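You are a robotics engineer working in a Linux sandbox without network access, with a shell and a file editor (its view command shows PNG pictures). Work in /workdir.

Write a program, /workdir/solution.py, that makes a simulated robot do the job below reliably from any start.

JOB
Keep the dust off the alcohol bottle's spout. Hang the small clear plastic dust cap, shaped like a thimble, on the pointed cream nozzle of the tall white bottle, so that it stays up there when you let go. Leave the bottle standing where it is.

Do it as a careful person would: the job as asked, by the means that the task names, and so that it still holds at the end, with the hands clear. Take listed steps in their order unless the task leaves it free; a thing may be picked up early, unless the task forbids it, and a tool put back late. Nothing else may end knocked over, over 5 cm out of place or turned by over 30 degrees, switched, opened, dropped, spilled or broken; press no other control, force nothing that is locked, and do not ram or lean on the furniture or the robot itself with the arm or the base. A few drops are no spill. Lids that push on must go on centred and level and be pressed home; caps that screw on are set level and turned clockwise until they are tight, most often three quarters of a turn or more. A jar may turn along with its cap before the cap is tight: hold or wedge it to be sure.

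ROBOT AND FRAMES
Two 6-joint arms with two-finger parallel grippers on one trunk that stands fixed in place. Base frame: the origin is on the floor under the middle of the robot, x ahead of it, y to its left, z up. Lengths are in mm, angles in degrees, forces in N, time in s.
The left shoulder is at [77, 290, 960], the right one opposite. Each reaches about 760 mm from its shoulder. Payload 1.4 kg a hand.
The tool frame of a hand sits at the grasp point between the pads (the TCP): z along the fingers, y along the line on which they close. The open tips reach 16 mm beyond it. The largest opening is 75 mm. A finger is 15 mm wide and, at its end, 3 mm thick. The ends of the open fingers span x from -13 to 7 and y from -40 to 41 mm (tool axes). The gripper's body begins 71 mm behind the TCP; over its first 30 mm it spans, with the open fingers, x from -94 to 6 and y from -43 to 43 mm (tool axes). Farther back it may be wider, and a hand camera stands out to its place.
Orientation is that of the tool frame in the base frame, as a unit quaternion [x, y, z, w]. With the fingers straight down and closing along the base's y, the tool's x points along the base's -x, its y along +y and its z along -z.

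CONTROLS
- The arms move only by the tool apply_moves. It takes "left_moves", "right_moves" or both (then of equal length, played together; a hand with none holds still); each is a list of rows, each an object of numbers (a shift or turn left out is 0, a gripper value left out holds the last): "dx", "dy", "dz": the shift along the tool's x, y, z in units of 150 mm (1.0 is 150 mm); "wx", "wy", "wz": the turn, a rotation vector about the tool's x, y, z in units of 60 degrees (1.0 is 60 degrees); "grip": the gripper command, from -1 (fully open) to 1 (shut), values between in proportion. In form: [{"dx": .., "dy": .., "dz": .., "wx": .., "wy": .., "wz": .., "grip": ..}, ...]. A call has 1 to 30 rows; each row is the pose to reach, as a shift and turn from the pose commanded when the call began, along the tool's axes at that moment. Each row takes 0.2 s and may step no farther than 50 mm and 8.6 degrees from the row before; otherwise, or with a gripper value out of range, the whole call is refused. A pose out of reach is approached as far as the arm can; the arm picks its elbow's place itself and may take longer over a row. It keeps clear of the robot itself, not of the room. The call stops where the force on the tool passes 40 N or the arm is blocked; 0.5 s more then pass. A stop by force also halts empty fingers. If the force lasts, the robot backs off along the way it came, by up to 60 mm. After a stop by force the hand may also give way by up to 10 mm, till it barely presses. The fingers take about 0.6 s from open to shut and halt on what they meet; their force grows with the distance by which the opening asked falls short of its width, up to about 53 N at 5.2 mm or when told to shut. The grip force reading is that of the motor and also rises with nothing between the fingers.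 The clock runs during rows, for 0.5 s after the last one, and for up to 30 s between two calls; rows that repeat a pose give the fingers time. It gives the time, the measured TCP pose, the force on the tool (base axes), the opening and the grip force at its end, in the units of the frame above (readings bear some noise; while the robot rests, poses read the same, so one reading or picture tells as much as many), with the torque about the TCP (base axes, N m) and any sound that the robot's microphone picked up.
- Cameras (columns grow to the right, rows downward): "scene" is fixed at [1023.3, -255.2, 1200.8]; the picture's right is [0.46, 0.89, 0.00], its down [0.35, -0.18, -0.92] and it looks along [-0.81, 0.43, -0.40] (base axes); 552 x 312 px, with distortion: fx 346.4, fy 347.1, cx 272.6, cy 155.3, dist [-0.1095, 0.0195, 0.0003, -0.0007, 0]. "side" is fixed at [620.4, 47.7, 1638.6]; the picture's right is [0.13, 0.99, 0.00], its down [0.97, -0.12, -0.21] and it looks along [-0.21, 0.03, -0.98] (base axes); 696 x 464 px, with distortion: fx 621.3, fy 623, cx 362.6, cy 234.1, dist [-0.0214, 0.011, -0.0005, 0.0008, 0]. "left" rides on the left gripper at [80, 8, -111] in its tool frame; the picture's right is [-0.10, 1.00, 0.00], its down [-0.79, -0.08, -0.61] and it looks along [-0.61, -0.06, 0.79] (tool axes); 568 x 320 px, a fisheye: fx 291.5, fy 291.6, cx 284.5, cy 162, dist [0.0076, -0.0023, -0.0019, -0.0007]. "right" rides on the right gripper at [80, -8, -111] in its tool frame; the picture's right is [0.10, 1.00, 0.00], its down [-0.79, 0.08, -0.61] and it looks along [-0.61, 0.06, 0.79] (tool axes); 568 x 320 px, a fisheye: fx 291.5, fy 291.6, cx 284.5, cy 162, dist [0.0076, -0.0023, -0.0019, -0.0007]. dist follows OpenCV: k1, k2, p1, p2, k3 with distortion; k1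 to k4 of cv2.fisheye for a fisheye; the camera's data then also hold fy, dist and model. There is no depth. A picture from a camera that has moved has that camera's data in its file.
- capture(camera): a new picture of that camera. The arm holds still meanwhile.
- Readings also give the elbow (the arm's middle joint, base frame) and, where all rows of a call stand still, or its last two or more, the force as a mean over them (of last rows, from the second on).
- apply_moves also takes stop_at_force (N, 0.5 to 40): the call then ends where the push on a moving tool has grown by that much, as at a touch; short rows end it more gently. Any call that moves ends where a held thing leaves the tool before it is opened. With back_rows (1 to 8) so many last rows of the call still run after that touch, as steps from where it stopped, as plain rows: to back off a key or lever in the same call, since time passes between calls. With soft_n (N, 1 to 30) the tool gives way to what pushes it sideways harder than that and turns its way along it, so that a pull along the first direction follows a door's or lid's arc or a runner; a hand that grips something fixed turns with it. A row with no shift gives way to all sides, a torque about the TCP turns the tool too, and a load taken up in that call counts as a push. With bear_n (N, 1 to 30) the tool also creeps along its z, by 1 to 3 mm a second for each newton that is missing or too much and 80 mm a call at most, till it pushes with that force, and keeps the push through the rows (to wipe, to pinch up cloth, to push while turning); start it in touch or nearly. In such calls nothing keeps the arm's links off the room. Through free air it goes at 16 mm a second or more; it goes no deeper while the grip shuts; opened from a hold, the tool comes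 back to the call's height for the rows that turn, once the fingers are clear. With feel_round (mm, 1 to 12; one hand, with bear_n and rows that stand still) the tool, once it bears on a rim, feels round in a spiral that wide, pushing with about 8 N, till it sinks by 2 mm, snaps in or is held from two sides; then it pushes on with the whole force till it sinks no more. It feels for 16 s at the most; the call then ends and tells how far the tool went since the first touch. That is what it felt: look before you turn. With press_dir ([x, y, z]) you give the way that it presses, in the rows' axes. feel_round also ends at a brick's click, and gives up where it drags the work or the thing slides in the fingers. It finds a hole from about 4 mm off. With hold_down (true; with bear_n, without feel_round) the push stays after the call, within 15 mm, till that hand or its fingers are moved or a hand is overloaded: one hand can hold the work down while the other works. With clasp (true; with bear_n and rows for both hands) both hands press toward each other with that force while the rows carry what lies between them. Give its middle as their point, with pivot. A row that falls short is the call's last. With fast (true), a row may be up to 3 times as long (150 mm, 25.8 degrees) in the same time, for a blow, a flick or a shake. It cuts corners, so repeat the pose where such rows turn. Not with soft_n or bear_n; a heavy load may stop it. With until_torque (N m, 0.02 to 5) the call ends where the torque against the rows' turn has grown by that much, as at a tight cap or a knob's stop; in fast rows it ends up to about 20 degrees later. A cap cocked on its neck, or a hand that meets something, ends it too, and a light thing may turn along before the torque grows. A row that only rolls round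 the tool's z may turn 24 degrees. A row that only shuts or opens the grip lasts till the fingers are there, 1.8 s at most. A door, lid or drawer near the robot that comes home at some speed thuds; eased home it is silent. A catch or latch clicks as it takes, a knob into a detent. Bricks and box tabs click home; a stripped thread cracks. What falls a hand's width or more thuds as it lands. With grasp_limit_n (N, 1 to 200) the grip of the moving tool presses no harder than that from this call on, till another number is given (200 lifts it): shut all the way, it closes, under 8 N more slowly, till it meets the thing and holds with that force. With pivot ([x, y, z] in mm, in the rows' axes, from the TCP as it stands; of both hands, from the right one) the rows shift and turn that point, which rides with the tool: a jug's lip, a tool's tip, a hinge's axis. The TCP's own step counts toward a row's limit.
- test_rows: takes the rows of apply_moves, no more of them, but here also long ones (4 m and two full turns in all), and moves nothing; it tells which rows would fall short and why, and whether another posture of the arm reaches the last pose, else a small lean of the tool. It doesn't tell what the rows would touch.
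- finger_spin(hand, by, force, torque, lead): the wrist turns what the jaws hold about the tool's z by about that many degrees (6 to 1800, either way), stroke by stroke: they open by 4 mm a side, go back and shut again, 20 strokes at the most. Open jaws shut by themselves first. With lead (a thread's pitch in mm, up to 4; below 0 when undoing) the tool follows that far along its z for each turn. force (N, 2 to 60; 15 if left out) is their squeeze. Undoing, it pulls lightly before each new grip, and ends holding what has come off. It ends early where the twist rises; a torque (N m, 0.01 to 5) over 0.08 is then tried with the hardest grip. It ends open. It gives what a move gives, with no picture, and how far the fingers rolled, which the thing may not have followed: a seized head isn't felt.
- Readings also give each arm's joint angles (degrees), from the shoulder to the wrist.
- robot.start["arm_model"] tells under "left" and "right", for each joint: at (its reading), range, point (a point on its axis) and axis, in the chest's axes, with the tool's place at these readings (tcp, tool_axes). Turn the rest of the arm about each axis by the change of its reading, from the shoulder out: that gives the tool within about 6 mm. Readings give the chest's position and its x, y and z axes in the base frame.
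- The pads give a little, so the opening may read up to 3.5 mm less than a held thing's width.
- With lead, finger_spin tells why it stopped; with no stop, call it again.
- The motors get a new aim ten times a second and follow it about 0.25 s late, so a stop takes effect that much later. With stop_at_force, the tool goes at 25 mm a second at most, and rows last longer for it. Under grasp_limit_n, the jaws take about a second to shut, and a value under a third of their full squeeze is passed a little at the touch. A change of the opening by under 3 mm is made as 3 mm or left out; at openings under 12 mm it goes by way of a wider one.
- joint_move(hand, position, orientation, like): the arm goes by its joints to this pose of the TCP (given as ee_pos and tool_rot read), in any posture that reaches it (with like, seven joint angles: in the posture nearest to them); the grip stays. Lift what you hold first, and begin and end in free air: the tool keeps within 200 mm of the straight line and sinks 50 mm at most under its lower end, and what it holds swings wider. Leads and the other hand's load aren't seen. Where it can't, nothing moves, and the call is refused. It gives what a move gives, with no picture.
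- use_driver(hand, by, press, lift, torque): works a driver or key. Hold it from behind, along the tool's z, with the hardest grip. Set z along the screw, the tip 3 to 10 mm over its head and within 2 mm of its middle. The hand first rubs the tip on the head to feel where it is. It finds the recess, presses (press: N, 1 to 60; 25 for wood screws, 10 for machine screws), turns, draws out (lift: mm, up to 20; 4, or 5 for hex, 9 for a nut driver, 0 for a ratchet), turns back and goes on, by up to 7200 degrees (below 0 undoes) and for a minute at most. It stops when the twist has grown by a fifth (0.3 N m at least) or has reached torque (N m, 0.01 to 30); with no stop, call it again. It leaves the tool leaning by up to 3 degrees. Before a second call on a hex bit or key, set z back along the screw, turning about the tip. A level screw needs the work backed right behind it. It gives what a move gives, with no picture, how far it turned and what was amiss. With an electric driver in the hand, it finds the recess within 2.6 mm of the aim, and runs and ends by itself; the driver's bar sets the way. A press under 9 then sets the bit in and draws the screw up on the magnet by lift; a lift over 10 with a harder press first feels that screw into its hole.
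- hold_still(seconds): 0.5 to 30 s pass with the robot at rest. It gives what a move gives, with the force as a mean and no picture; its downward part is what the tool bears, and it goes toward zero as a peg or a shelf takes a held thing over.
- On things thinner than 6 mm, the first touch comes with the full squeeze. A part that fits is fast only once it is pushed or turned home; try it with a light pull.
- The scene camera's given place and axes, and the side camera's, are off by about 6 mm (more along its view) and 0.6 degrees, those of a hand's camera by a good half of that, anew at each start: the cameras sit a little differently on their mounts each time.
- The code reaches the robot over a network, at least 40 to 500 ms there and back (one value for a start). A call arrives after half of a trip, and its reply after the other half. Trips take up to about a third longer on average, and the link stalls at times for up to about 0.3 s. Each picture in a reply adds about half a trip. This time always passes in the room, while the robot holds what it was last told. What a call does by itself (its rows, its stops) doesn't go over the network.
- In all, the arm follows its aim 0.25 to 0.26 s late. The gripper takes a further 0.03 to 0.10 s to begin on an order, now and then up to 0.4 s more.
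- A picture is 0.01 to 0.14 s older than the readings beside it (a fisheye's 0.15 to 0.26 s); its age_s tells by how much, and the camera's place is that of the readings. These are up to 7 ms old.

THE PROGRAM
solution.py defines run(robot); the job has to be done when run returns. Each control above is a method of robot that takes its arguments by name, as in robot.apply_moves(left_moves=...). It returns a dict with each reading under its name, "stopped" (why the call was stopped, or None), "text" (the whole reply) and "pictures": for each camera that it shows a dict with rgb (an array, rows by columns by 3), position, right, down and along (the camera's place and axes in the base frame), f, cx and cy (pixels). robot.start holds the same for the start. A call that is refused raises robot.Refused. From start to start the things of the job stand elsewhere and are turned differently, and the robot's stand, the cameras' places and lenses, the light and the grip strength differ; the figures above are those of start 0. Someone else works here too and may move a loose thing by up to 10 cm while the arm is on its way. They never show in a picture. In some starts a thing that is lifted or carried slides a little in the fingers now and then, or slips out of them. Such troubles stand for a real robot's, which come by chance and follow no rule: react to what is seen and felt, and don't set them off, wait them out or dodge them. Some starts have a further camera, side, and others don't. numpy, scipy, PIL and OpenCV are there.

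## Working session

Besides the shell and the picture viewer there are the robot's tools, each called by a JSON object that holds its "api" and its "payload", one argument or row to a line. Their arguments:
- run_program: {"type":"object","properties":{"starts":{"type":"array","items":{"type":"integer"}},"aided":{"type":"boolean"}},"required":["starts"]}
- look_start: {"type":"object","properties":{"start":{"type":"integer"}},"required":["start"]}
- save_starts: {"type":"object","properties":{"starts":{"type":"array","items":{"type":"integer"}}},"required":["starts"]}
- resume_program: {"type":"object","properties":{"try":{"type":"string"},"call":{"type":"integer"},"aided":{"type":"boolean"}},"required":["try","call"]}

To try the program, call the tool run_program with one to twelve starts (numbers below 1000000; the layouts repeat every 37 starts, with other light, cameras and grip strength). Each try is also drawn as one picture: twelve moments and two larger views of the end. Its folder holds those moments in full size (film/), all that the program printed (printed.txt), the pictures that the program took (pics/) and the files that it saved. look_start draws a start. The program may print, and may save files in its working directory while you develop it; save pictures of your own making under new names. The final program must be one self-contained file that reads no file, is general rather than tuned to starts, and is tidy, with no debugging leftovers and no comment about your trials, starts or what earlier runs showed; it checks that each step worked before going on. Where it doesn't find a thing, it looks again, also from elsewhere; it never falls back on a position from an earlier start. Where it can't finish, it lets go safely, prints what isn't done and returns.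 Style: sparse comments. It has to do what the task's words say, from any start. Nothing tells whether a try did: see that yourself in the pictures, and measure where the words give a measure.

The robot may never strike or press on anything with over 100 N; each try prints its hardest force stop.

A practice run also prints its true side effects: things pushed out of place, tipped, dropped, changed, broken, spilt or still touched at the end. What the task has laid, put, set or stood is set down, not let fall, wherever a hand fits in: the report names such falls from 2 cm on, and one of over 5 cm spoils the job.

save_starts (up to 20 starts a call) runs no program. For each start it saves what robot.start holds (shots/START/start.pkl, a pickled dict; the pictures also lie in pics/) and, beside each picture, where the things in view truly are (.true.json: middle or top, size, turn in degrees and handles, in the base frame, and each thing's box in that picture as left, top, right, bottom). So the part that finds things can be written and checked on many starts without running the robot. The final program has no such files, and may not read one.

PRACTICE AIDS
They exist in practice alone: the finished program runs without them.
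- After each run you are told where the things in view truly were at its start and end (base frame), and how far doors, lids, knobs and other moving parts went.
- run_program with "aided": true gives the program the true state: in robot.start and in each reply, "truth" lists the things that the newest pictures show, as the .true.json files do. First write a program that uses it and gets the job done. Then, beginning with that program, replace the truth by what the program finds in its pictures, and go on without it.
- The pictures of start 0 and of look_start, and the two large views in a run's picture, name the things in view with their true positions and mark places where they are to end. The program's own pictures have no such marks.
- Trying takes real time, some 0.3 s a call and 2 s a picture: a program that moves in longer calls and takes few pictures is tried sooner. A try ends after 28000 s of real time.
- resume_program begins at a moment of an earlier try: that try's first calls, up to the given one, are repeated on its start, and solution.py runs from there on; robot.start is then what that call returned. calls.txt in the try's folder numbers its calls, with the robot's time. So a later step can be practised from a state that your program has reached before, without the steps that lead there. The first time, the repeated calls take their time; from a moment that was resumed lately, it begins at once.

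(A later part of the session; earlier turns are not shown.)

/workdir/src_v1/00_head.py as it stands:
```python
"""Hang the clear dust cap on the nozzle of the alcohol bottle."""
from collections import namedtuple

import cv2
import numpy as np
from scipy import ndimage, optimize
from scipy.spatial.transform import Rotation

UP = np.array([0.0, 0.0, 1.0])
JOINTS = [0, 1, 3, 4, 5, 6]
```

{"api": "run_program", "payload": {
  "starts": [430,431,432,433],
  "aided": true
}}

```text
start 430: the program ran to its end; ended at 191 s after 96 calls; force stops 0; side effects: none; picture: runs/020_start430/film.png
truly, at the start (base frame, mm): clear dust cap middle [587.0, -120.0, 761.0], turned -90.0 degrees; alcohol bottle cap middle [650.0, 55.0, 868.0], turned 14.0 degrees; stencil case middle [512.0, 150.0, 754.0], turned -90.0 degrees; grey screwdriver middle [529.0, 243.0, 761.0], turned 125.0 degrees; flux syringe cap middle [529.0, 210.0, 762.0], turned 118.0 degrees; plastic pry pick middle [545.0, 150.0, 753.0], turned -90.0 degrees; earpiece speaker middle [554.0, 198.0, 754.0], turned -89.0 degrees; flux syringe middle [562.0, 228.0, 762.0], turned 118.0 degrees; toothbrush middle [525.0, 317.0, 758.0], turned 129.0 degrees; used wick piece middle [551.0, 286.0, 753.0], turned -90.0 degrees
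truly, at the end (base frame, mm): clear dust cap middle [650.0, 55.0, 879.0], turned -157.0 degrees; alcohol bottle cap middle [650.0, 55.0, 868.0], turned 14.0 degrees; soldering iron middle [471.0, 505.0, 764.0], turned 180.0 degrees; toothbrush middle [525.0, 317.0, 758.0], turned 129.0 degrees; grey screwdriver middle [529.0, 243.0, 761.0], turned 125.0 degrees; phone main board middle [545.0, 462.0, 773.0], turned -64.0 degrees; used wick piece middle [551.0, 286.0, 753.0], turned -90.0 degrees; board holder middle [560.0, 473.0, 769.0], turned -64.0 degrees; flux syringe cap middle [529.0, 210.0, 762.0], turned 118.0 degrees; soldering iron cord middle [491.0, 395.0, 687.0]; flux syringe middle [562.0, 228.0, 762.0], turned 118.0 degrees; crumpled tissue middle [600.0, 340.0, 760.0]; stencil case middle [512.0, 150.0, 754.0], turned -90.0 degrees; earpiece speaker middle [554.0, 198.0, 754.0], turned -89.0 degrees; steel spatula middle [608.0, 307.0, 755.0], turned 128.0 degrees; plastic pry pick middle [545.0, 150.0, 753.0], turned -90.0 degrees
truly, parts that move: ring light thumbscrew turns from 0 (shut) to 360 (open) degrees: -0 at the start, -0 to -0 on the way, -0 at the end; zoom knob turns from 0 (shut) to 270 (open) degrees: 0 at the start, 0 to 0 on the way, 0 at the end; microscope head slides from -20 (shut) to 20 (open) mm: -0 at the start, -0 to -0 on the way, -0 at the end; plate temperature dial turns from 0 (shut) to 270 (open) degrees: 0 at the start, 0 to 0 on the way, 0 at the end; preheating plate switch turns from 0 (shut) to 44 (open) degrees: -0 at the start, -0 to -0 on the way, -0 at the end; tweezers arm turns from 0 (shut) to 3 (open) degrees: -0 at the start, -0 to -0 on the way, -0 at the end
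Setback: the bottle has been moved.
Setback: the bottle has been moved.
Setback: the bottle has been moved.
Setback: the bottle has been moved.
Setback: the bottle has been moved.
Setback: the bottle has been moved.
Setback: the bottle has been moved.
Setback: the bottle has been moved.
Setback: the bottle has been moved.
Setback: the bottle has been moved.
Not done: the cap does not hang on the nozzle.

start 431: the program ran to its end; ended at 253 s after 147 calls; force stops 0; side effects: none; picture: runs/020_start431/film.png
truly, at the start (base frame, mm): clear dust cap middle [587.0, -70.0, 761.0], turned -90.0 degrees; alcohol bottle cap middle [618.0, 106.0, 868.0], turned 94.0 degrees; stencil case middle [512.0, 200.0, 754.0], turned -90.0 degrees; grey screwdriver middle [528.0, 293.0, 761.0], turned 125.0 degrees; flux syringe cap middle [529.0, 260.0, 762.0], turned 118.0 degrees; plastic pry pick middle [545.0, 200.0, 753.0], turned -90.0 degrees; earpiece speaker middle [554.0, 248.0, 754.0], turned -89.0 degrees; flux syringe middle [562.0, 278.0, 762.0], turned 118.0 degrees; alcohol bottle middle [618.0, 106.0, 806.0], turned 94.0 degrees; toothbrush middle [525.0, 367.0, 758.0], turned 129.0 degrees; used wick piece middle [551.0, 336.0, 753.0], turned -90.0 degrees; phone battery middle [617.0, 220.0, 760.0], turned -91.0 degrees; opened phone middle [629.0, 218.0, 757.0], turned -91.0 degrees; flex cable middle [633.0, 289.0, 755.0], turned -90.0 degrees; steel spatula middle [608.0, 357.0, 755.0], turned 128.0 degrees
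truly, at the end (base frame, mm): clear dust cap middle [618.0, 106.0, 879.0], turned -157.0 degrees; alcohol bottle cap middle [618.0, 106.0, 868.0], turned 94.0 degrees; toothbrush middle [525.0, 367.0, 758.0], turned 129.0 degrees; grey screwdriver middle [528.0, 293.0, 761.0], turned 125.0 degrees; soldering iron middle [471.0, 555.0, 764.0], turned 180.0 degrees; flux syringe cap middle [529.0, 260.0, 762.0], turned 118.0 degrees; used wick piece middle [551.0, 336.0, 753.0], turned -90.0 degrees; zoom knob middle [522.0, 677.0, 997.0], turned to 0.0 degrees (shut 0.0, open 270.0); phone main board middle [545.0, 512.0, 773.0], turned -64.0 degrees; stencil case middle [512.0, 200.0, 754.0], turned -90.0 degrees; flux syringe middle [562.0, 278.0, 762.0], turned 118.0 degrees; earpiece speaker middle [554.0, 248.0, 754.0], turned -89.0 degrees; board holder middle [560.0, 523.0, 769.0], turned -64.0 degrees; soldering iron cord middle [491.0, 445.0, 687.0]; crumpled tissue middle [600.0, 390.0, 760.0]; plastic pry pick middle [545.0, 200.0, 753.0], turned -90.0 degrees
truly, parts that move: ring light thumbscrew turns from 0 (shut) to 360 (open) degrees: -0 at the start, -0 to -0 on the way, -0 at the end; zoom knob turns from 0 (shut) to 270 (open) degrees: 0 at the start, 0 to 0 on the way, 0 at the end; plate temperature dial turns from 0 (shut) to 270 (open) degrees: 0 at the start, 0 to 0 on the way, 0 at the end; preheating plate switch turns from 0 (shut) to 44 (open) degrees: -0 at the start, -0 to -0 on the way, -0 at the end; tweezers arm turns from 0 (shut) to 3 (open) degrees: -0 at the start, -0 to -0 on the way, -0 at the end
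Setback: the nozzle is not where it was.
Setback: the nozzle is not where it was.
Setback: the nozzle is not where it was.
Setback: the nozzle is not where it was.
Setback: the bottle is not to be seen.
Setback: the nozzle is not where it was.
The cap hangs on the nozzle.

start 432: the program ran to its end; ended at 195 s after 87 calls; force stops 0; side effects: none; picture: runs/020_start432/film.png
truly, at the start (base frame, mm): clear dust cap middle [537.0, -70.0, 761.0], turned -90.0 degrees; alcohol bottle cap middle [561.0, 116.0, 868.0], turned -15.0 degrees; stencil case middle [462.0, 200.0, 754.0], turned -90.0 degrees; grey screwdriver middle [479.0, 293.0, 761.0], turned 125.0 degrees; flux syringe cap middle [479.0, 260.0, 762.0], turned 118.0 degrees; plastic pry pick middle [495.0, 200.0, 753.0], turned -90.0 degrees; alcohol bottle middle [561.0, 116.0, 806.0], turned -15.0 degrees; earpiece speaker middle [504.0, 248.0, 754.0], turned -89.0 degrees; flux syringe middle [512.0, 278.0, 762.0], turned 118.0 degrees; phone battery middle [567.0, 220.0, 760.0], turned -91.0 degrees; toothbrush middle [475.0, 367.0, 758.0], turned 129.0 degrees; opened phone middle [579.0, 218.0, 757.0], turned -91.0 degrees; flex cable middle [583.0, 289.0, 755.0], turned -90.0 degrees; charging board middle [577.0, 314.0, 754.0], turned -90.0 degrees; steel spatula middle [558.0, 357.0, 755.0], turned 128.0 degrees; crumpled tissue middle [550.0, 390.0, 760.0]
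truly, at the end (base frame, mm): clear dust cap middle [499.0, -56.0, 767.0], turned -178.0 degrees; alcohol bottle cap middle [561.0, 116.0, 868.0], turned -15.0 degrees; toothbrush middle [475.0, 367.0, 758.0], turned 129.0 degrees; grey screwdriver middle [479.0, 293.0, 761.0], turned 125.0 degrees; flux syringe cap middle [479.0, 260.0, 762.0], turned 118.0 degrees; soldering iron middle [421.0, 555.0, 764.0], turned 180.0 degrees; used wick piece middle [501.0, 336.0, 753.0], turned -90.0 degrees; flux syringe middle [512.0, 278.0, 762.0], turned 118.0 degrees; zoom knob middle [472.0, 677.0, 997.0], turned to 0.0 degrees (shut 0.0, open 270.0); phone main board middle [495.0, 512.0, 773.0], turned -64.0 degrees; stencil case middle [462.0, 200.0, 754.0], turned -90.0 degrees; earpiece speaker middle [504.0, 248.0, 754.0], turned -89.0 degrees; crumpled tissue middle [550.0, 390.0, 760.0]; board holder middle [510.0, 523.0, 769.0], turned -64.0 degrees; steel spatula middle [558.0, 357.0, 755.0], turned 128.0 degrees; plastic pry pick middle [495.0, 200.0, 753.0], turned -90.0 degrees
truly, parts that move: zoom knob turns from 0 (shut) to 270 (open) degrees: 0 at the start, 0 to 0 on the way, 0 at the end; plate temperature dial turns from 0 (shut) to 270 (open) degrees: 0 at the start, 0 to 0 on the way, 0 at the end; preheating plate switch turns from 0 (shut) to 44 (open) degrees: -0 at the start, -0 to -0 on the way, -0 at the end; tweezers arm turns from 0 (shut) to 3 (open) degrees: -0 at the start, -0 to -0 on the way, -0 at the end
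Setback: the cap is not where it was.
Setback: the bottle has been moved.
Setback: the bottle has been moved.
Setback: the bottle has been moved.
Setback: the bottle has been moved.
Setback: the bottle has been moved.
Setback: the bottle has been moved.
Setback: the bottle has been moved.
Setback: the bottle has been moved.
Setback: the bottle has been moved.
Not done: the cap does not hang on the nozzle.

start 433: the program ran to its end; ended at 196 s after 93 calls; force stops 0; side effects: none; picture: runs/020_start433/film.png
truly, at the start (base frame, mm): clear dust cap middle [537.0, -70.0, 761.0], turned -90.0 degrees; alcohol bottle cap middle [521.0, 115.0, 868.0], turned -39.0 degrees; stencil case middle [462.0, 200.0, 754.0], turned -90.0 degrees; alcohol bottle middle [521.0, 115.0, 806.0], turned -39.0 degrees; grey screwdriver middle [479.0, 293.0, 761.0], turned 125.0 degrees; flux syringe cap middle [479.0, 260.0, 762.0], turned 118.0 degrees; plastic pry pick middle [495.0, 200.0, 753.0], turned -90.0 degrees; earpiece speaker middle [504.0, 248.0, 754.0], turned -89.0 degrees; flux syringe middle [512.0, 278.0, 762.0], turned 118.0 degrees; toothbrush middle [475.0, 367.0, 758.0], turned 129.0 degrees; used wick piece middle [501.0, 336.0, 753.0], turned -90.0 degrees; phone battery middle [567.0, 220.0, 760.0], turned -91.0 degrees; opened phone middle [579.0, 218.0, 757.0], turned -91.0 degrees; flex cable middle [583.0, 289.0, 755.0], turned -90.0 degrees; steel spatula middle [558.0, 357.0, 755.0], turned 128.0 degrees; charging board middle [577.0, 314.0, 754.0], turned -90.0 degrees
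truly, at the end (base frame, mm): clear dust cap middle [521.0, 115.0, 879.0], turned -131.0 degrees; alcohol bottle cap middle [521.0, 115.0, 868.0], turned -39.0 degrees; toothbrush middle [475.0, 367.0, 758.0], turned 129.0 degrees; grey screwdriver middle [479.0, 293.0, 761.0], turned 125.0 degrees; flux syringe cap middle [479.0, 260.0, 762.0], turned 118.0 degrees; used wick piece middle [501.0, 336.0, 753.0], turned -90.0 degrees; soldering iron middle [421.0, 555.0, 764.0], turned 180.0 degrees; flux syringe middle [512.0, 278.0, 762.0], turned 118.0 degrees; ring light thumbscrew middle [489.0, 657.0, 971.0], turned to -0.0 degrees (shut 0.0, open 360.0); stencil case middle [462.0, 200.0, 754.0], turned -90.0 degrees; phone main board middle [495.0, 512.0, 773.0], turned -64.0 degrees; earpiece speaker middle [504.0, 248.0, 754.0], turned -89.0 degrees; zoom knob middle [472.0, 677.0, 997.0], turned to 0.0 degrees (shut 0.0, open 270.0); crumpled tissue middle [550.0, 390.0, 760.0]; board holder middle [510.0, 523.0, 769.0], turned -64.0 degrees; steel spatula middle [558.0, 357.0, 755.0], turned 128.0 degrees
truly, parts that move: ring light thumbscrew turns from 0 (shut) to 360 (open) degrees: -0 at the start, -0 to -0 on the way, -0 at the end; zoom knob turns from 0 (shut) to 270 (open) degrees: 0 at the start, 0 to 0 on the way, 0 at the end; plate temperature dial turns from 0 (shut) to 270 (open) degrees: 0 at the start, 0 to 0 on the way, 0 at the end; preheating plate switch turns from 0 (shut) to 44 (open) degrees: -0 at the start, -0 to -0 on the way, -0 at the end; tweezers arm turns from 0 (shut) to 3 (open) degrees: -0 at the start, -0 to -0 on the way, -0 at the end
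Setback: the bottle has been moved.
Setback: the bottle has been moved.
Setback: the bottle has been moved.
Setback: the bottle has been moved.
Setback: the bottle has been moved.
Setback: the bottle has been moved.
Setback: the bottle has been moved.
Setback: the bottle has been moved.
Setback: the bottle has been moved.
Setback: the bottle has been moved.
Not done: the cap does not hang on the nozzle.
```

```bash
cd /workdir; ls; ls runs | tail -30; wc -l src/*.py; cat build.sh
```

```text
an1.py
build.sh
cam.py
capset.pkl
crop2.py
crops.py
dev.py
exp1.py
exp2.py
exp3.py
exp4.py
exp5.py
exp6.py
exp7.py
hand2.py
kin.py
mont.py
pics
reach.py
rows.pkl
runs
sh2.py
shots
show.py
sol_v1.py
solution.py
src
src_v1
start0
summ.py
t_app.py
t_arm.py
t_cal.py
t_cal2.py
t_cal3.py
t_col.py
t_col2.py
t_col3.py
t_col4.py
t_col5.py
t_dep.py
t_far.py
t_flip.py
t_gap.py
t_h3.py
t_held.py
t_hung.py
t_hung2.py
t_in.py
t_lab.py
t_look.py
t_map.py
t_marg.py
t_near.py
t_near2.py
t_plan.py
t_prof.py
t_rel.py
t_scale.py
t_set.py
t_shape.py
t_way.py
t_way2.py
t_way3.py
tab.py
view
014_start303
015_start300
015_start302
015_start303
015_start304
015_start305
016_start400
016_start401
016_start402
016_start403
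016_start404
016_start405
017_start110
017_start403
018_start410
018_start411
018_start412
018_start413
018_start414
018_start415
019_start420
019_start421
019_start422
019_start423
019_start424
019_start425
020_start430
020_start431
020_start432
020_start433
   14 src/00_head.py
   86 src/10_arm.py
   87 src/20_hand.py
  124 src/30_view.py
   42 src/35_fit.py
  156 src/40_find.py
  145 src/50_plan.py
  349 src/60_job.py
   62 src/90_dev.py
   30 src/91_mat.py
   15 src/92_probe.py
   24 src/93_turn.py
   18 src/94_drop.py
   36 src/95_moved.py
    1 src/96_mode.py
 1189 total
#!/bin/sh
cd /workdir && cat src/[0-6]*.py $* > solution.py && python -c "import ast;ast.parse(open('solution.py').read())" && wc -l solution.py
```

```bash
cd /workdir; cat src/00_head.py src/10_arm.py src/20_hand.py src/30_view.py
```

```text
"""Hang the clear dust cap on the nozzle of the alcohol bottle."""
from collections import namedtuple
from contextlib import suppress
from itertools import chain, combinations

import cv2
import numpy as np
from scipy import ndimage
from scipy.spatial.transform import Rotation

UP = np.array([0.0, 0.0, 1.0])
JOINTS = [0, 1, 3, 4, 5, 6]


# ---------------------------------------------------------------- kinematics

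def unit(v):
    return v / np.linalg.norm(v, axis=-1, keepdims=True)


def turn(vector_deg):
    return Rotation.from_rotvec(vector_deg, degrees=True).as_matrix()


def level(heading):
    h = np.radians(heading)
    return np.stack([np.cos(h), np.sin(h), 0 * h], -1)


def heading_of(v):
    return np.degrees(np.arctan2(v[..., 1], v[..., 0]))


def wrap(deg):
    return (deg + 180) % 360 - 180


def attitude(heading, tilt):
    """Tool axes with level jaws and the fingers swung from straight down toward the heading."""
    heading, tilt = np.broadcast_arrays(np.asarray(heading, float), np.radians(tilt))
    s, c = np.sin(tilt)[..., None], np.cos(tilt)[..., None]
    ahead = level(heading)
    return np.stack([-c * ahead - s * UP, level(heading + 90), s * ahead - c * UP], -1)


class Arm:
    """Kinematics of one arm: a base turn, three parallel pitch joints, wrist yaw and roll."""

    def __init__(self, start, side):
        model = start["arm_model"][side]
        chest, origin = np.array(start["chest axes"]).T, np.array(start["chest position"])
        self.at = np.array(model["at"])[JOINTS]
        self.limits = np.array(model["range"])[JOINTS]
        self.points = np.array(model["point"])[JOINTS] @ chest.T + origin
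        self.axes = unit(np.array(model["axis"])[JOINTS] @ chest.T)
        self.tcp = chest @ model["tcp"] + origin
        self.tool = Rotation.from_matrix(chest @ np.array(model["tool_axes"]).T).as_matrix()
        self.base = self.points[0] * [1, 1, 0]
        wrist = self.points[5] + self.axes[5] * ((self.points[4] - self.points[5]) @ self.axes[5])
        self.wrist = (wrist - self.tcp) @ self.tool
        self.heading = heading_of(wrist - self.base)
        knots = np.vstack([self.points[1:4], wrist]) - self.base
        knots = knots @ level(self.heading) - 1j * knots[:, 2]
        self.shoulder, self.links = knots[0], np.diff(knots)
        self.yaw, self.roll = self._wrist_angles(self.heading, self.tool)[1:]

    @staticmethod
    def _wrist_angles(heading, R):
        normal, z = level(heading + 90), R[..., 2]
        pitch = np.sum(z * level(heading), -1) - 1j * z[..., 2]
        yaw = np.degrees(np.arcsin(np.clip(np.sum(z * normal, -1), -1, 1)))
        roll = np.degrees(np.arctan2(np.sum(R[..., 0] * normal, -1), np.sum(R[..., 1] * normal, -1)))
        return pitch / np.abs(pitch), yaw, roll

    def joints(self, p, R):
        """Joint angles for tool poses, and how many degrees each stays inside the limits."""
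        w = p + R @ self.wrist - self.base
        heading = heading_of(w)
        pitch, yaw, roll = self._wrist_angles(heading, R)
        l1, l2, l3 = np.abs(self.links)
        span = np.hypot(w[..., 0], w[..., 1]) - 1j * w[..., 2] - l3 * pitch - self.shoulder
        bend = np.arccos(np.clip((np.abs(span) ** 2 - l1 ** 2 - l2 ** 2) / (2 * l1 * l2), -1, 1))
        upper = span / (l1 + l2 * np.exp(1j * bend))
        swing = [np.angle(a / b, deg=True) for a, b in zip((upper, upper * np.exp(1j * bend), pitch), self.links)]
        yaw_sign = np.sign(np.cross(self.axes[4], self.tool[:, 2]) @ self.axes[1])
        q = self.at + wrap(np.stack([
            np.sign(self.axes[0, 2]) * (heading - self.heading),
            swing[0], swing[1] - swing[0], swing[2] - swing[1],
            yaw_sign * (yaw - self.yaw),
            np.sign(self.axes[5] @ self.tool[:, 2]) * (roll - self.roll)], -1))
        q[..., 5] = wrap(q[..., 5])
        room = np.minimum(q - self.limits[:, 0], self.limits[:, 1] - q).min(-1)
        return q, np.minimum(room, np.degrees(bend) - 12)

    def pose(self, q):
        p, R = self.tcp, self.tool
        for j in range(5, -1, -1):
            r = turn(self.axes[j] * (q[j] - self.at[j]))
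            p, R = self.points[j] + r @ (p - self.points[j]), r @ R
        return p, R


# ---------------------------------------------------------------- motion

# A fading shake of the command frees the joints from their friction, so they rest on the aim.
SHAKE = np.outer([1.6, -1.5, 1.4, -1.3, 1.2, -1.1, 1.0, -0.9, 0.8, -0.7, 0.5, 0],
                 [0.35, 1.0, -0.8, -0.55, 0.5, 0.35])
FULL_OPENING, OPENING = 75.0, 48.0


class Trouble(Exception):
    """A step did not work out."""


class Hand:
    def __init__(self, robot, side):
        self.robot, self.side = robot, side
        self.arm = Arm(robot.start, side)
        self._read(robot.start)
        self.aim = self.p, self.R
        self.sag = np.zeros(3)

    def _read(self, reply):
        self.p = np.array(reply[self.side + "_ee_pos"])
        self.R = Rotation.from_quat(reply[self.side + "_tool_rot"]).as_matrix()
        self.q = np.array(reply[self.side + "_joint angles"])[JOINTS]
        self.width = reply[self.side + "_width"]

    def play(self, poses, opening=None, **options):
        path = [self.aim]
        for p, R in poses:
            p0, R0 = path[-1]
            w = Rotation.from_matrix(R @ R0.T).as_rotvec(degrees=True)
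            n = int(max(np.linalg.norm(p - p0) / 48, np.linalg.norm(w) / 8.2)) + 1
            path += [(p0 + (p - p0) * k / n, turn(w * k / n) @ R0) for k in range(1, n + 1)]
        for first in range(1, len(path), 30):
            p0, R0 = self.aim
            rows = []
            for p, R in path[first:first + 30]:
                step = np.r_[(p - p0) @ R0 / 150, Rotation.from_matrix(R0.T @ R).as_rotvec(degrees=True) / 60]
                rows.append(dict(zip(("dx", "dy", "dz", "wx", "wy", "wz"), step.tolist())))
                if opening is not None:
                    rows[-1]["grip"] = float(1 - 2 * opening / FULL_OPENING)
            try:
                reply = self.robot.apply_moves(**{self.side + "_moves": rows}, **options)
            except self.robot.Refused as refusal:
                raise Trouble(f"a move was refused: {refusal}") from refusal
            self._read(reply)
            self.aim = p, R
            if reply["stopped"]:
                self.aim = self.p, self.R
                raise Trouble(f"the {self.side} hand stopped: {reply['stopped']}")

    def grip(self, opening, rows=4, **options):
        self.play([self.aim] * rows, opening, **options)

    def _line(self, p, R, step):
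        p0, R0 = self.aim
        w = Rotation.from_matrix(R @ R0.T).as_rotvec(degrees=True)
        n = int(max(np.linalg.norm(p - p0) / step, np.linalg.norm(w) / 5)) + 1
        return [(p0 + (p - p0) * k / n, turn(w * k / n) @ R0) for k in range(1, n + 1)]

    def move(self, p, R=None, step=20, opening=None):
        self.play(self._line(p + self.sag, self.aim[1] if R is None else R, step), opening)

    def settle(self, p, R, tolerance=2.0, step=12, opening=None):
        """Go straight to a pose and come to rest on it precisely."""
        for _ in range(3):
            q = self.arm.joints(p + self.sag, R)[0]
            self.play(self._line(p + self.sag, R, step) + [self.arm.pose(q + dq) for dq in SHAKE], opening)
            miss = p - self.p
            self.sag = np.clip(self.sag + 0.6 * miss, -8, 8)
            if np.linalg.norm(miss) < tolerance:
                break

    def arc(self, start, goal):
        """The poses on the way between two others when the joints turn evenly."""
        q0, q1 = self.arm.joints(*start)[0], self.arm.joints(*goal)[0]
        n = int(max(np.abs(q1 - q0).max() / 7, np.linalg.norm(goal[0] - start[0]) / 28)) + 2
        steps = np.arange(1, n + 1) / n
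        return [self.arm.pose(q0 + (q1 - q0) * k) for k in (1 - np.cos(np.pi * steps)) / 4 + steps / 2]

    def raised(self, p, R, height):
        """The pose brought up to a height, and drawn in as far as the reach demands."""
        inward = unit((self.arm.base - p) * [1, 1, 0])
        places = np.r_[p[:2], max(p[2], height)] + np.arange(0, 200, 10)[:, None] * inward
        return places[np.argmax(np.minimum(self.arm.joints(places, R)[1], 4))], R


# ---------------------------------------------------------------- pictures

Pose = namedtuple("Pose", "origin axis score")


def blur(image, sigma):
    return cv2.GaussianBlur(image, (0, 0), sigma)


def sample(image, uv):
    flat = np.float32(uv).reshape(-1, uv.shape[-2], 2)
    return cv2.remap(image, flat, None, cv2.INTER_LINEAR).reshape(uv.shape[:-1] + image.shape[2:])


class View:
    """A picture with its camera, and a field that holds the direction and clarity of its edges."""

    def __init__(self, picture):
        self.origin = np.array(picture["position"], float)
        u, _, vt = np.linalg.svd(np.array([picture[k] for k in ("right", "down", "along")], float))
        self.axes = u @ vt
        self.focal = np.array([picture["f"], picture.get("fy", picture["f"])])
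        self.centre = np.array([picture["cx"], picture["cy"]])
        self.lens = np.r_[picture.get("dist", []), np.zeros(5)]
        self.fisheye = picture.get("model") == "fisheye"
        self.colour = smooth = blur(np.float32(picture["rgb"]) / 128, 0.6)
        self.size = np.array(smooth.shape[1::-1])
        light = smooth.min(-1)
        self.white = np.median(smooth[light >= np.percentile(light, 88)], 0)
        dx, dy = (cv2.Scharr(smooth, -1, i, 1 - i) / 32 for i in (1, 0))
        self.energy = blur((dx * dx + dy * dy).sum(-1), 0.6)
        field = blur(np.dstack([(dx * dx - dy * dy).sum(-1), 2 * (dx * dy).sum(-1)]), 0.6)
        floor = 4 * np.percentile(self.energy, 25) + 1e-5
        self.edges = field / (0.5 * self.energy + 0.5 * blur(self.energy, 2.0) + floor)[..., None]
        self._softened = {}

    def softened(self, sigma):
        if sigma not in self._softened:
            self._softened[sigma] = blur(self.edges, sigma)
        return self._softened[sigma]

    def _distort(self, a, b):
        k, r2 = self.lens, a * a + b * b
        if self.fisheye:
            r = np.sqrt(r2) + 1e-9
            t = np.arctan(r)
            t2 = t * t
            g = t * (1 + t2 * (k[0] + t2 * (k[1] + t2 * (k[2] + t2 * k[3])))) / r
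            return np.stack([a * g, b * g], -1)
        r2 = np.minimum(r2, 2)
        g = 1 + r2 * (k[0] + r2 * (k[1] + r2 * k[4]))
        return np.stack([a * g + 2 * k[2] * a * b + k[3] * (r2 + 2 * a * a),
                         b * g + 2 * k[3] * a * b + k[2] * (r2 + 2 * b * b)], -1)

    def project(self, points):
        c = (points - self.origin) @ self.axes.T
        depth = np.maximum(c[..., 2], 1.0)
        return self._distort(c[..., 0] / depth, c[..., 1] / depth) * self.focal + self.centre

    def on_level(self, uv, height):
        """Where the rays through these pixels meet a level plane."""
        seen = (uv - self.centre) / self.focal
        ab = seen
        for _ in range(25):
            ab = ab + seen - self._distort(ab[..., 0], ab[..., 1])
        rays = ab @ self.axes[:2] + self.axes[2]
        return self.origin + rays * ((height - self.origin[2]) / np.minimum(rays[..., 2:], -1e-3))

    def shows(self, points, margin=0):
        uv = self.project(points)
        return np.all((uv >= margin) & (uv <= self.size - 1 - margin), -1)


class Shape:
    """A body of revolution: walls (height and radius at both ends) and rings (height, radius, half arc)."""

    def __init__(self, walls, rings, spacing, scale=1.0):
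        rows = []
        for h0, r0, h1, r1 in walls:
            n = int(np.ceil((h1 - h0) / spacing))
            for k in (np.arange(n) + 0.5) / n:
                rows += [(h0 + k * (h1 - h0), r0 + k * (r1 - r0), (r1 - r0) / (h1 - h0), side, 0, (h1 - h0) / n, 0)
                         for side in (-1, 1)]
        for h, r, arc in rings:
            length = 2 * np.radians(arc) * r
            n = int(np.ceil(length / spacing))
            rows += [(h, r, 0, 0, np.radians(arc) * (2 * k - 1), length / n, arc == 180) for k in (np.arange(n) + 0.5) / n]
        self.h, self.r, self.slope, self.side, self.angle, self.length, self.whole = np.array(rows).T
        self.h, self.r = scale * self.h, scale * self.r

    def outline(self, view, origin, axis):
        """Pixels along the outline, and the piece of line that each stands for, as a complex number."""
        origin, axis = origin[..., None, :], axis[..., None, :]
        eye = view.origin - origin
        along = np.sum(eye * axis, -1)
        front = eye - along[..., None] * axis
        distance = np.linalg.norm(front, axis=-1) + 1e-6
        front = front / distance[..., None]
        across = np.cross(axis, front)
        graze = (self.r + self.slope * (along - self.h)) / distance
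        angle = np.where(self.side, self.side * np.arccos(np.clip(graze, -1, 1)), self.angle)
        c, s = np.cos(angle)[..., None], np.sin(angle)[..., None]
        radial = c * front + s * across
        points = origin + self.h[:, None] * axis + self.r[:, None] * radial
        tangent = np.where(self.side[:, None], axis + self.slope[:, None] * radial, c * across - s * front)
        uv = view.project(points)
        piece = (view.project(points + 0.1 * tangent) - uv) @ [10, 10j]
        # The halves of a ring seen edge-on lie on one line, which must not count twice.
        gap = 2 * self.r * np.abs(along - self.h) * view.focal[0] / np.sum(eye ** 2, -1)
        share = np.where(self.whole, np.clip(gap / 6, 0.5, 1), (self.side == 0) | (np.abs(graze) < 1))
        return uv, piece * self.length * share

    def pattern(self, view, origin, axis):
        """Pixels along the outline, and the weighted edge field that is expected there."""
        uv, piece = self.outline(view, origin, axis)
        length = np.abs(piece) + 1e-9
        expected = -piece ** 2 / length / length.sum(-1, keepdims=True)
        return uv, np.stack([expected.real, expected.imag], -1)

    def match(self, view, origin, axis, edges=None):
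        uv, expected = self.pattern(view, origin, axis)
        return np.sum(sample(view.edges if edges is None else edges, uv) * expected, (-1, -2))
```

```bash
cd /workdir; cat src/35_fit.py src/40_find.py
```

```text
    def fit(self, view, origin, axis, shift, lean):
        """The pose near a guess that suits the picture best; shift (mm) and lean (degrees) say how near."""
        ray = unit(origin - view.origin)
        right = unit(np.cross(view.axes[1], ray))
        moves = np.array([right, np.cross(ray, right), ray]) * np.broadcast_to(shift, 3)[:, None]
        leans = np.linalg.svd(axis[None])[2][1:] * np.radians(lean)
        pixels = np.linalg.norm(moves[0]) * view.focal[0] / np.linalg.norm(origin - view.origin)
        noise = np.random.default_rng(0)
        tries = noise.normal(size=(int(np.clip(25 * pixels ** 2, 400, 6000)), 5)) * [1, 1, 0.7, 0.6, 0.6]
        for softness, jitter in zip(np.geomspace(2.0, 0.5, 10), np.geomspace(0.06, 0.004, 10)):
            origins, axes = origin + tries[:, :3] @ moves, unit(axis + tries[:, 3:] @ leans)
            scores = self.match(view, origins, axes, view.softened(softness))
            order = np.argsort(0.004 * np.sum(tries ** 2, 1) - scores)[:24]
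            best = tries[order]
            steps = best[noise.integers(24, size=(2, 300))]
            tries = np.vstack([best, best[noise.integers(12, size=300)] + 0.6 * (steps[0] - steps[1])
                               + noise.normal(size=(300, 5)) * jitter])
        return Pose(origins[order[0]], axes[order[0]], scores[order[0]])

    def search(self, view, placings, region):
        """The best pose in each tile of the picture; placings lists the heights and axes to try."""
        found, edges = [], view.softened(1.2)
        heights, axes = np.array([p[0] for p in placings]), np.array([p[1] for p in placings])
        tile = np.mgrid[-8:8:1.6, -8:8:1.6].reshape(2, -1).T
        pixels = np.mgrid[8:view.size[0]:16, 8:view.size[1]:16].reshape(2, -1).T
        places = view.on_level(pixels[:, None], heights[:, None])
        inside = region(places[:, 0])
        for pixel, origins in zip(pixels[inside], places[inside]):
            uv, expected = self.pattern(view, origins, axes)
            scores = np.einsum("tpnc,pnc->tp", sample(edges, uv + tile[:, None, None]), expected)
            t, p = np.unravel_index(scores.argmax(), scores.shape)
            found.append(Pose(view.on_level(pixel + tile[t], heights[p]), axes[p], scores[t, p]))
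        return found


CAP_LENGTH, CAP_RADIUS = 34.0, 10.6
CAP = Shape([(-16, 9.83, 16, 10.75)], [(-16.75, 9.8, 180), (16.83, 10.6, 180)], 2.0)
NECK = [(-30, 19.3, -24, 18.1), (-24, 18.1, -20, 14.9), (-20, 14.9, -16, 12.1), (-13, 12.1, -2, 12.1), (4, 6.55, 25, 2.3)]
NECK_RINGS = [(-14, 11.9, 70), (-1.05, 11.4, 60), (0, 7.35, 70), (27, 2.1, 60)]
NOZZLE = Shape([(-42, 19.5, -30, 19.3)] + NECK, NECK_RINGS, 1.5, scale=0.957)
BOTTLE = Shape([(-107, 19.5, -30, 19.5)] + NECK, [(-109, 19, 80)] + NECK_RINGS, 3.0)


# ---------------------------------------------------------------- finding

BENCH = 750.0
COLLAR = BENCH + 112
CAP_PASSES, CAP_SCATTERS = np.array([0.435, 0.48, 0.525]), np.array([0.127, 0.15, 0.179])  # of red, green, blue
OPPONENTS = np.array([[1 / 3, 1 / 3, 1 / 3], [-1, 0, 1], [-0.5, 1, -0.5]])
FLOOR_PLAN = np.stack(np.meshgrid(np.arange(330, 800, 5.0), np.arange(-400, 400, 5.0), BENCH, indexing="ij"), -1)[:, :, 0]


def on_bench(p):
    return (p[..., 0] > 330) & (p[..., 0] < 830) & (np.abs(p[..., 1]) < 450)


def score_of(pose):
    return pose.score


def foremost(poses, count):
    best = []
    for pose in sorted(poses, key=score_of, reverse=True):
        if len(best) < count and all(np.linalg.norm(pose.origin - b.origin) > 15 for b in best):
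            best.append(pose)
    return best


def colour_step(colour, ground):
    return np.log((colour + 0.1) / (ground + 0.1)) @ OPPONENTS.T


def tint(view, pose):
    """From 0 to 1, how well the inside of the outline looks like its surroundings seen through the cap;
    and how much more plastic shows at the closed end than at the mouth."""
    ray = unit(pose.origin - view.origin)
    across = unit(np.cross(pose.axis, ray))
    along = np.cross(ray, across)
    angle = np.linspace(0, 2 * np.pi, 24, endpoint=False)[:, None]
    half = (pose.axis @ along) * CAP_LENGTH / 2 + abs(pose.axis @ ray) * CAP_RADIUS
    x, y = np.clip(1.3 * np.cos(angle), -1, 1) * across, np.clip(1.3 * np.sin(angle), -1, 1) * along
    rings = (view.project(pose.origin + x * (CAP_RADIUS + d) + y * (half + d)) for d in (-5, 4))
    inner, outer = (ndimage.median_filter(sample(view.colour, uv) / view.white, (5, 1), mode="wrap") for uv in rings)
    seen = colour_step(inner, outer)
    expected = colour_step((CAP_PASSES * outer ** 2.2 + CAP_SCATTERS) ** (1 / 2.2), outer)
    tolerance = [0.2, 0.05, 0.015] + 0.3 * np.abs(expected)
    with_cap, without = (np.exp(-np.sum((miss / tolerance) ** 2, -1)) for miss in (seen - expected, seen))
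    wall = np.median(expected / tolerance, 0)
    ends, grounds = (colour_step(ring[18], ring[6]) / np.median(tolerance, 0) for ring in (inner, outer))
    plain = abs(pose.axis @ ray) * np.exp(-grounds @ grounds / 3)
    return np.mean(with_cap * (1 - without)), plain * np.clip(ends @ wall / (wall @ wall + 0.1), -0.8, 0.8)


def caps_in(view, region=on_bench, count=6, heights=(15,), last_axis=0 * UP):
    """The likeliest places of the cap; their scores add up outline and tint."""
    placings = [(BENCH + z, level(h)) for z in heights for h in np.arange(0, 180, 15.0)]
    placings += [(BENCH + z + 6, -UP) for z in heights]
    rough = foremost(CAP.search(view, placings, region), 100)
    caps = []
    for guess in foremost([p._replace(score=p.score + tint(view, p)[0]) for p in rough], count):
        first = CAP.fit(view, guess.origin, guess.axis, [2.5, 2.5, 14], 7)
        pose = max((CAP.fit(view, first.origin, way * first.axis, [1, 1, 6], 3) for way in (1, -1)),
                   key=lambda pose: pose.score + 0.18 * tint(view, pose)[1] + 0.025 * pose.axis @ last_axis)
        caps.append(pose._replace(score=pose.score + tint(view, pose)[0]))
    return foremost(caps, count)


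def cap_near(view, place, radius, last_axis=0 * UP):
    """The cap in a close view. The bench must show through it, the more clearly if it lies otherwise than before."""
    for cap in caps_in(view, lambda p: np.linalg.norm(p - place, axis=-1) < radius, 5, (16, 6, 26), last_axis):
        as_before = abs(cap.axis @ last_axis) > 0.9 and np.linalg.norm((cap.origin - place)[:2]) < 30
        if cap.score > 0.95 and tint(view, cap)[0] > (0.15 if as_before else 0.3):
            return cap
    return None


def resting(pose, view=None):
    """The cap's pose set straight on the bench; with a view, along that camera's line of sight."""
    stands = abs(pose.axis[2]) > 0.7
    height = BENCH + (CAP_LENGTH / 2 if stands else CAP_RADIUS)
    origin = view.on_level(view.project(pose.origin), height) if view else np.r_[pose.origin[:2], height]
    return Pose(origin, unit(pose.axis * ([0, 0, 1] if stands else [1, 1, 0])), pose.score)


def bottle_in(view, least):
    """The middle of the top of the bottle's collar, if the bottle matches at least this well."""
    guesses = foremost(BOTTLE.search(view, [(COLLAR, UP)], on_bench), 4)
    pose = max((BOTTLE.fit(view, g.origin, UP, [3, 3, 20], 2) for g in guesses), key=score_of, default=None)
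    if pose is None or pose.score < least:
        return None
    foot = view.on_level(view.project(pose.origin - 109 * pose.axis), COLLAR - 109)
    return np.r_[(pose.origin[:2] + foot[:2]) / 2, COLLAR]


def blueness(view, nozzle, heights, offsets):
    across = unit(np.cross(nozzle.axis, nozzle.origin - view.origin))
    h, x = (grid.reshape(-1, 1) for grid in np.meshgrid(heights, offsets))
    colour = sample(view.colour, view.project(nozzle.origin + h * nozzle.axis + x * across)) + 0.05
    return np.log(colour[:, 2] / colour[:, 0])


def cone_tint(view, nozzle):
    """How much bluer the cone is than its collar; each wall of the cap in front of it adds about 0.11."""
    return (np.median(blueness(view, nozzle, range(12, 21), (-1, 0, 1)))
            - np.median(blueness(view, nozzle, range(-13, -7), (-4, 0, 4))))


def flank_tint(view, nozzle):
    """How much bluer the background is just beside the tip than a cap's width farther out."""
    return np.median(blueness(view, nozzle, range(18, 32), (-7, 7)) - blueness(view, nozzle, range(18, 32), (-14, 14)))


class Bench:
    """Where the bottle stands, and which parts of the bench are known to be free."""

    def __init__(self):
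        self.bottle = None
        self.bare = np.zeros(FLOOR_PLAN.shape[:2], bool)
        self.mat = self.bare.copy()
        self.add(self.bare)

    def survey(self, view):
        uv, shown = view.project(FLOOR_PLAN), view.shows(FLOOR_PLAN)
        shade = np.log((sample(view.colour, uv) + 0.1) / (view.white + 0.1))
        plain = sample(blur(view.energy, 1.0), uv) < 1.2e-3
        white = shown & plain & (shade.mean(-1) > -0.3) & (np.ptp(shade, axis=-1) < 0.1)
        labels = ndimage.label(ndimage.binary_opening(white, iterations=2))[0]
        rays = (view.origin - FLOOR_PLAN) / (view.origin[2] - BENCH)
        behind_bottle = np.min([self.bottle_gap(FLOOR_PLAN + h * rays) for h in range(0, 140, 8)], 0) < 12
        self.mat |= shown & (shade[..., 2] - shade[..., 0] > 0.4) | behind_bottle
        self.add(labels == 1 + np.argmax(np.bincount(labels.ravel(), minlength=2)[1:]))

    def add(self, bare):
        self.bare |= bare
        in_front = np.cumsum(self.bare.sum(1) > 10)[:, None] == 0
        things = ndimage.binary_opening(~(self.bare | self.mat | in_front), iterations=3)
        self.bare_width = 5 * ndimage.distance_transform_edt(ndimage.binary_closing(self.bare, iterations=3))
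        self.open_width = 5 * ndimage.distance_transform_edt(~things)

    @staticmethod
    def _at(widths, points):
        cells = np.moveaxis((points - FLOOR_PLAN[0, 0])[..., :2] / 5, -1, 0)
        return ndimage.map_coordinates(widths, cells.reshape(2, -1), order=1, mode="nearest").reshape(cells.shape[1:])

    def bare_around(self, points):
        """How far the plain white top extends round these points."""
        return self._at(self.bare_width, points)

    def open_around(self, points):
        """How far these points are from anything that stands on the bench or the mat."""
        return self._at(self.open_width, points)

    def bottle_gap(self, points):
        offset = points - self.bottle
        across = np.hypot(offset[..., 0], offset[..., 1])
        return np.minimum(np.hypot(across, np.maximum(offset[..., 2] + 30, 0)) - 20,
                          np.hypot(across, np.maximum(offset[..., 2] - 20, 0)) - 12)
```

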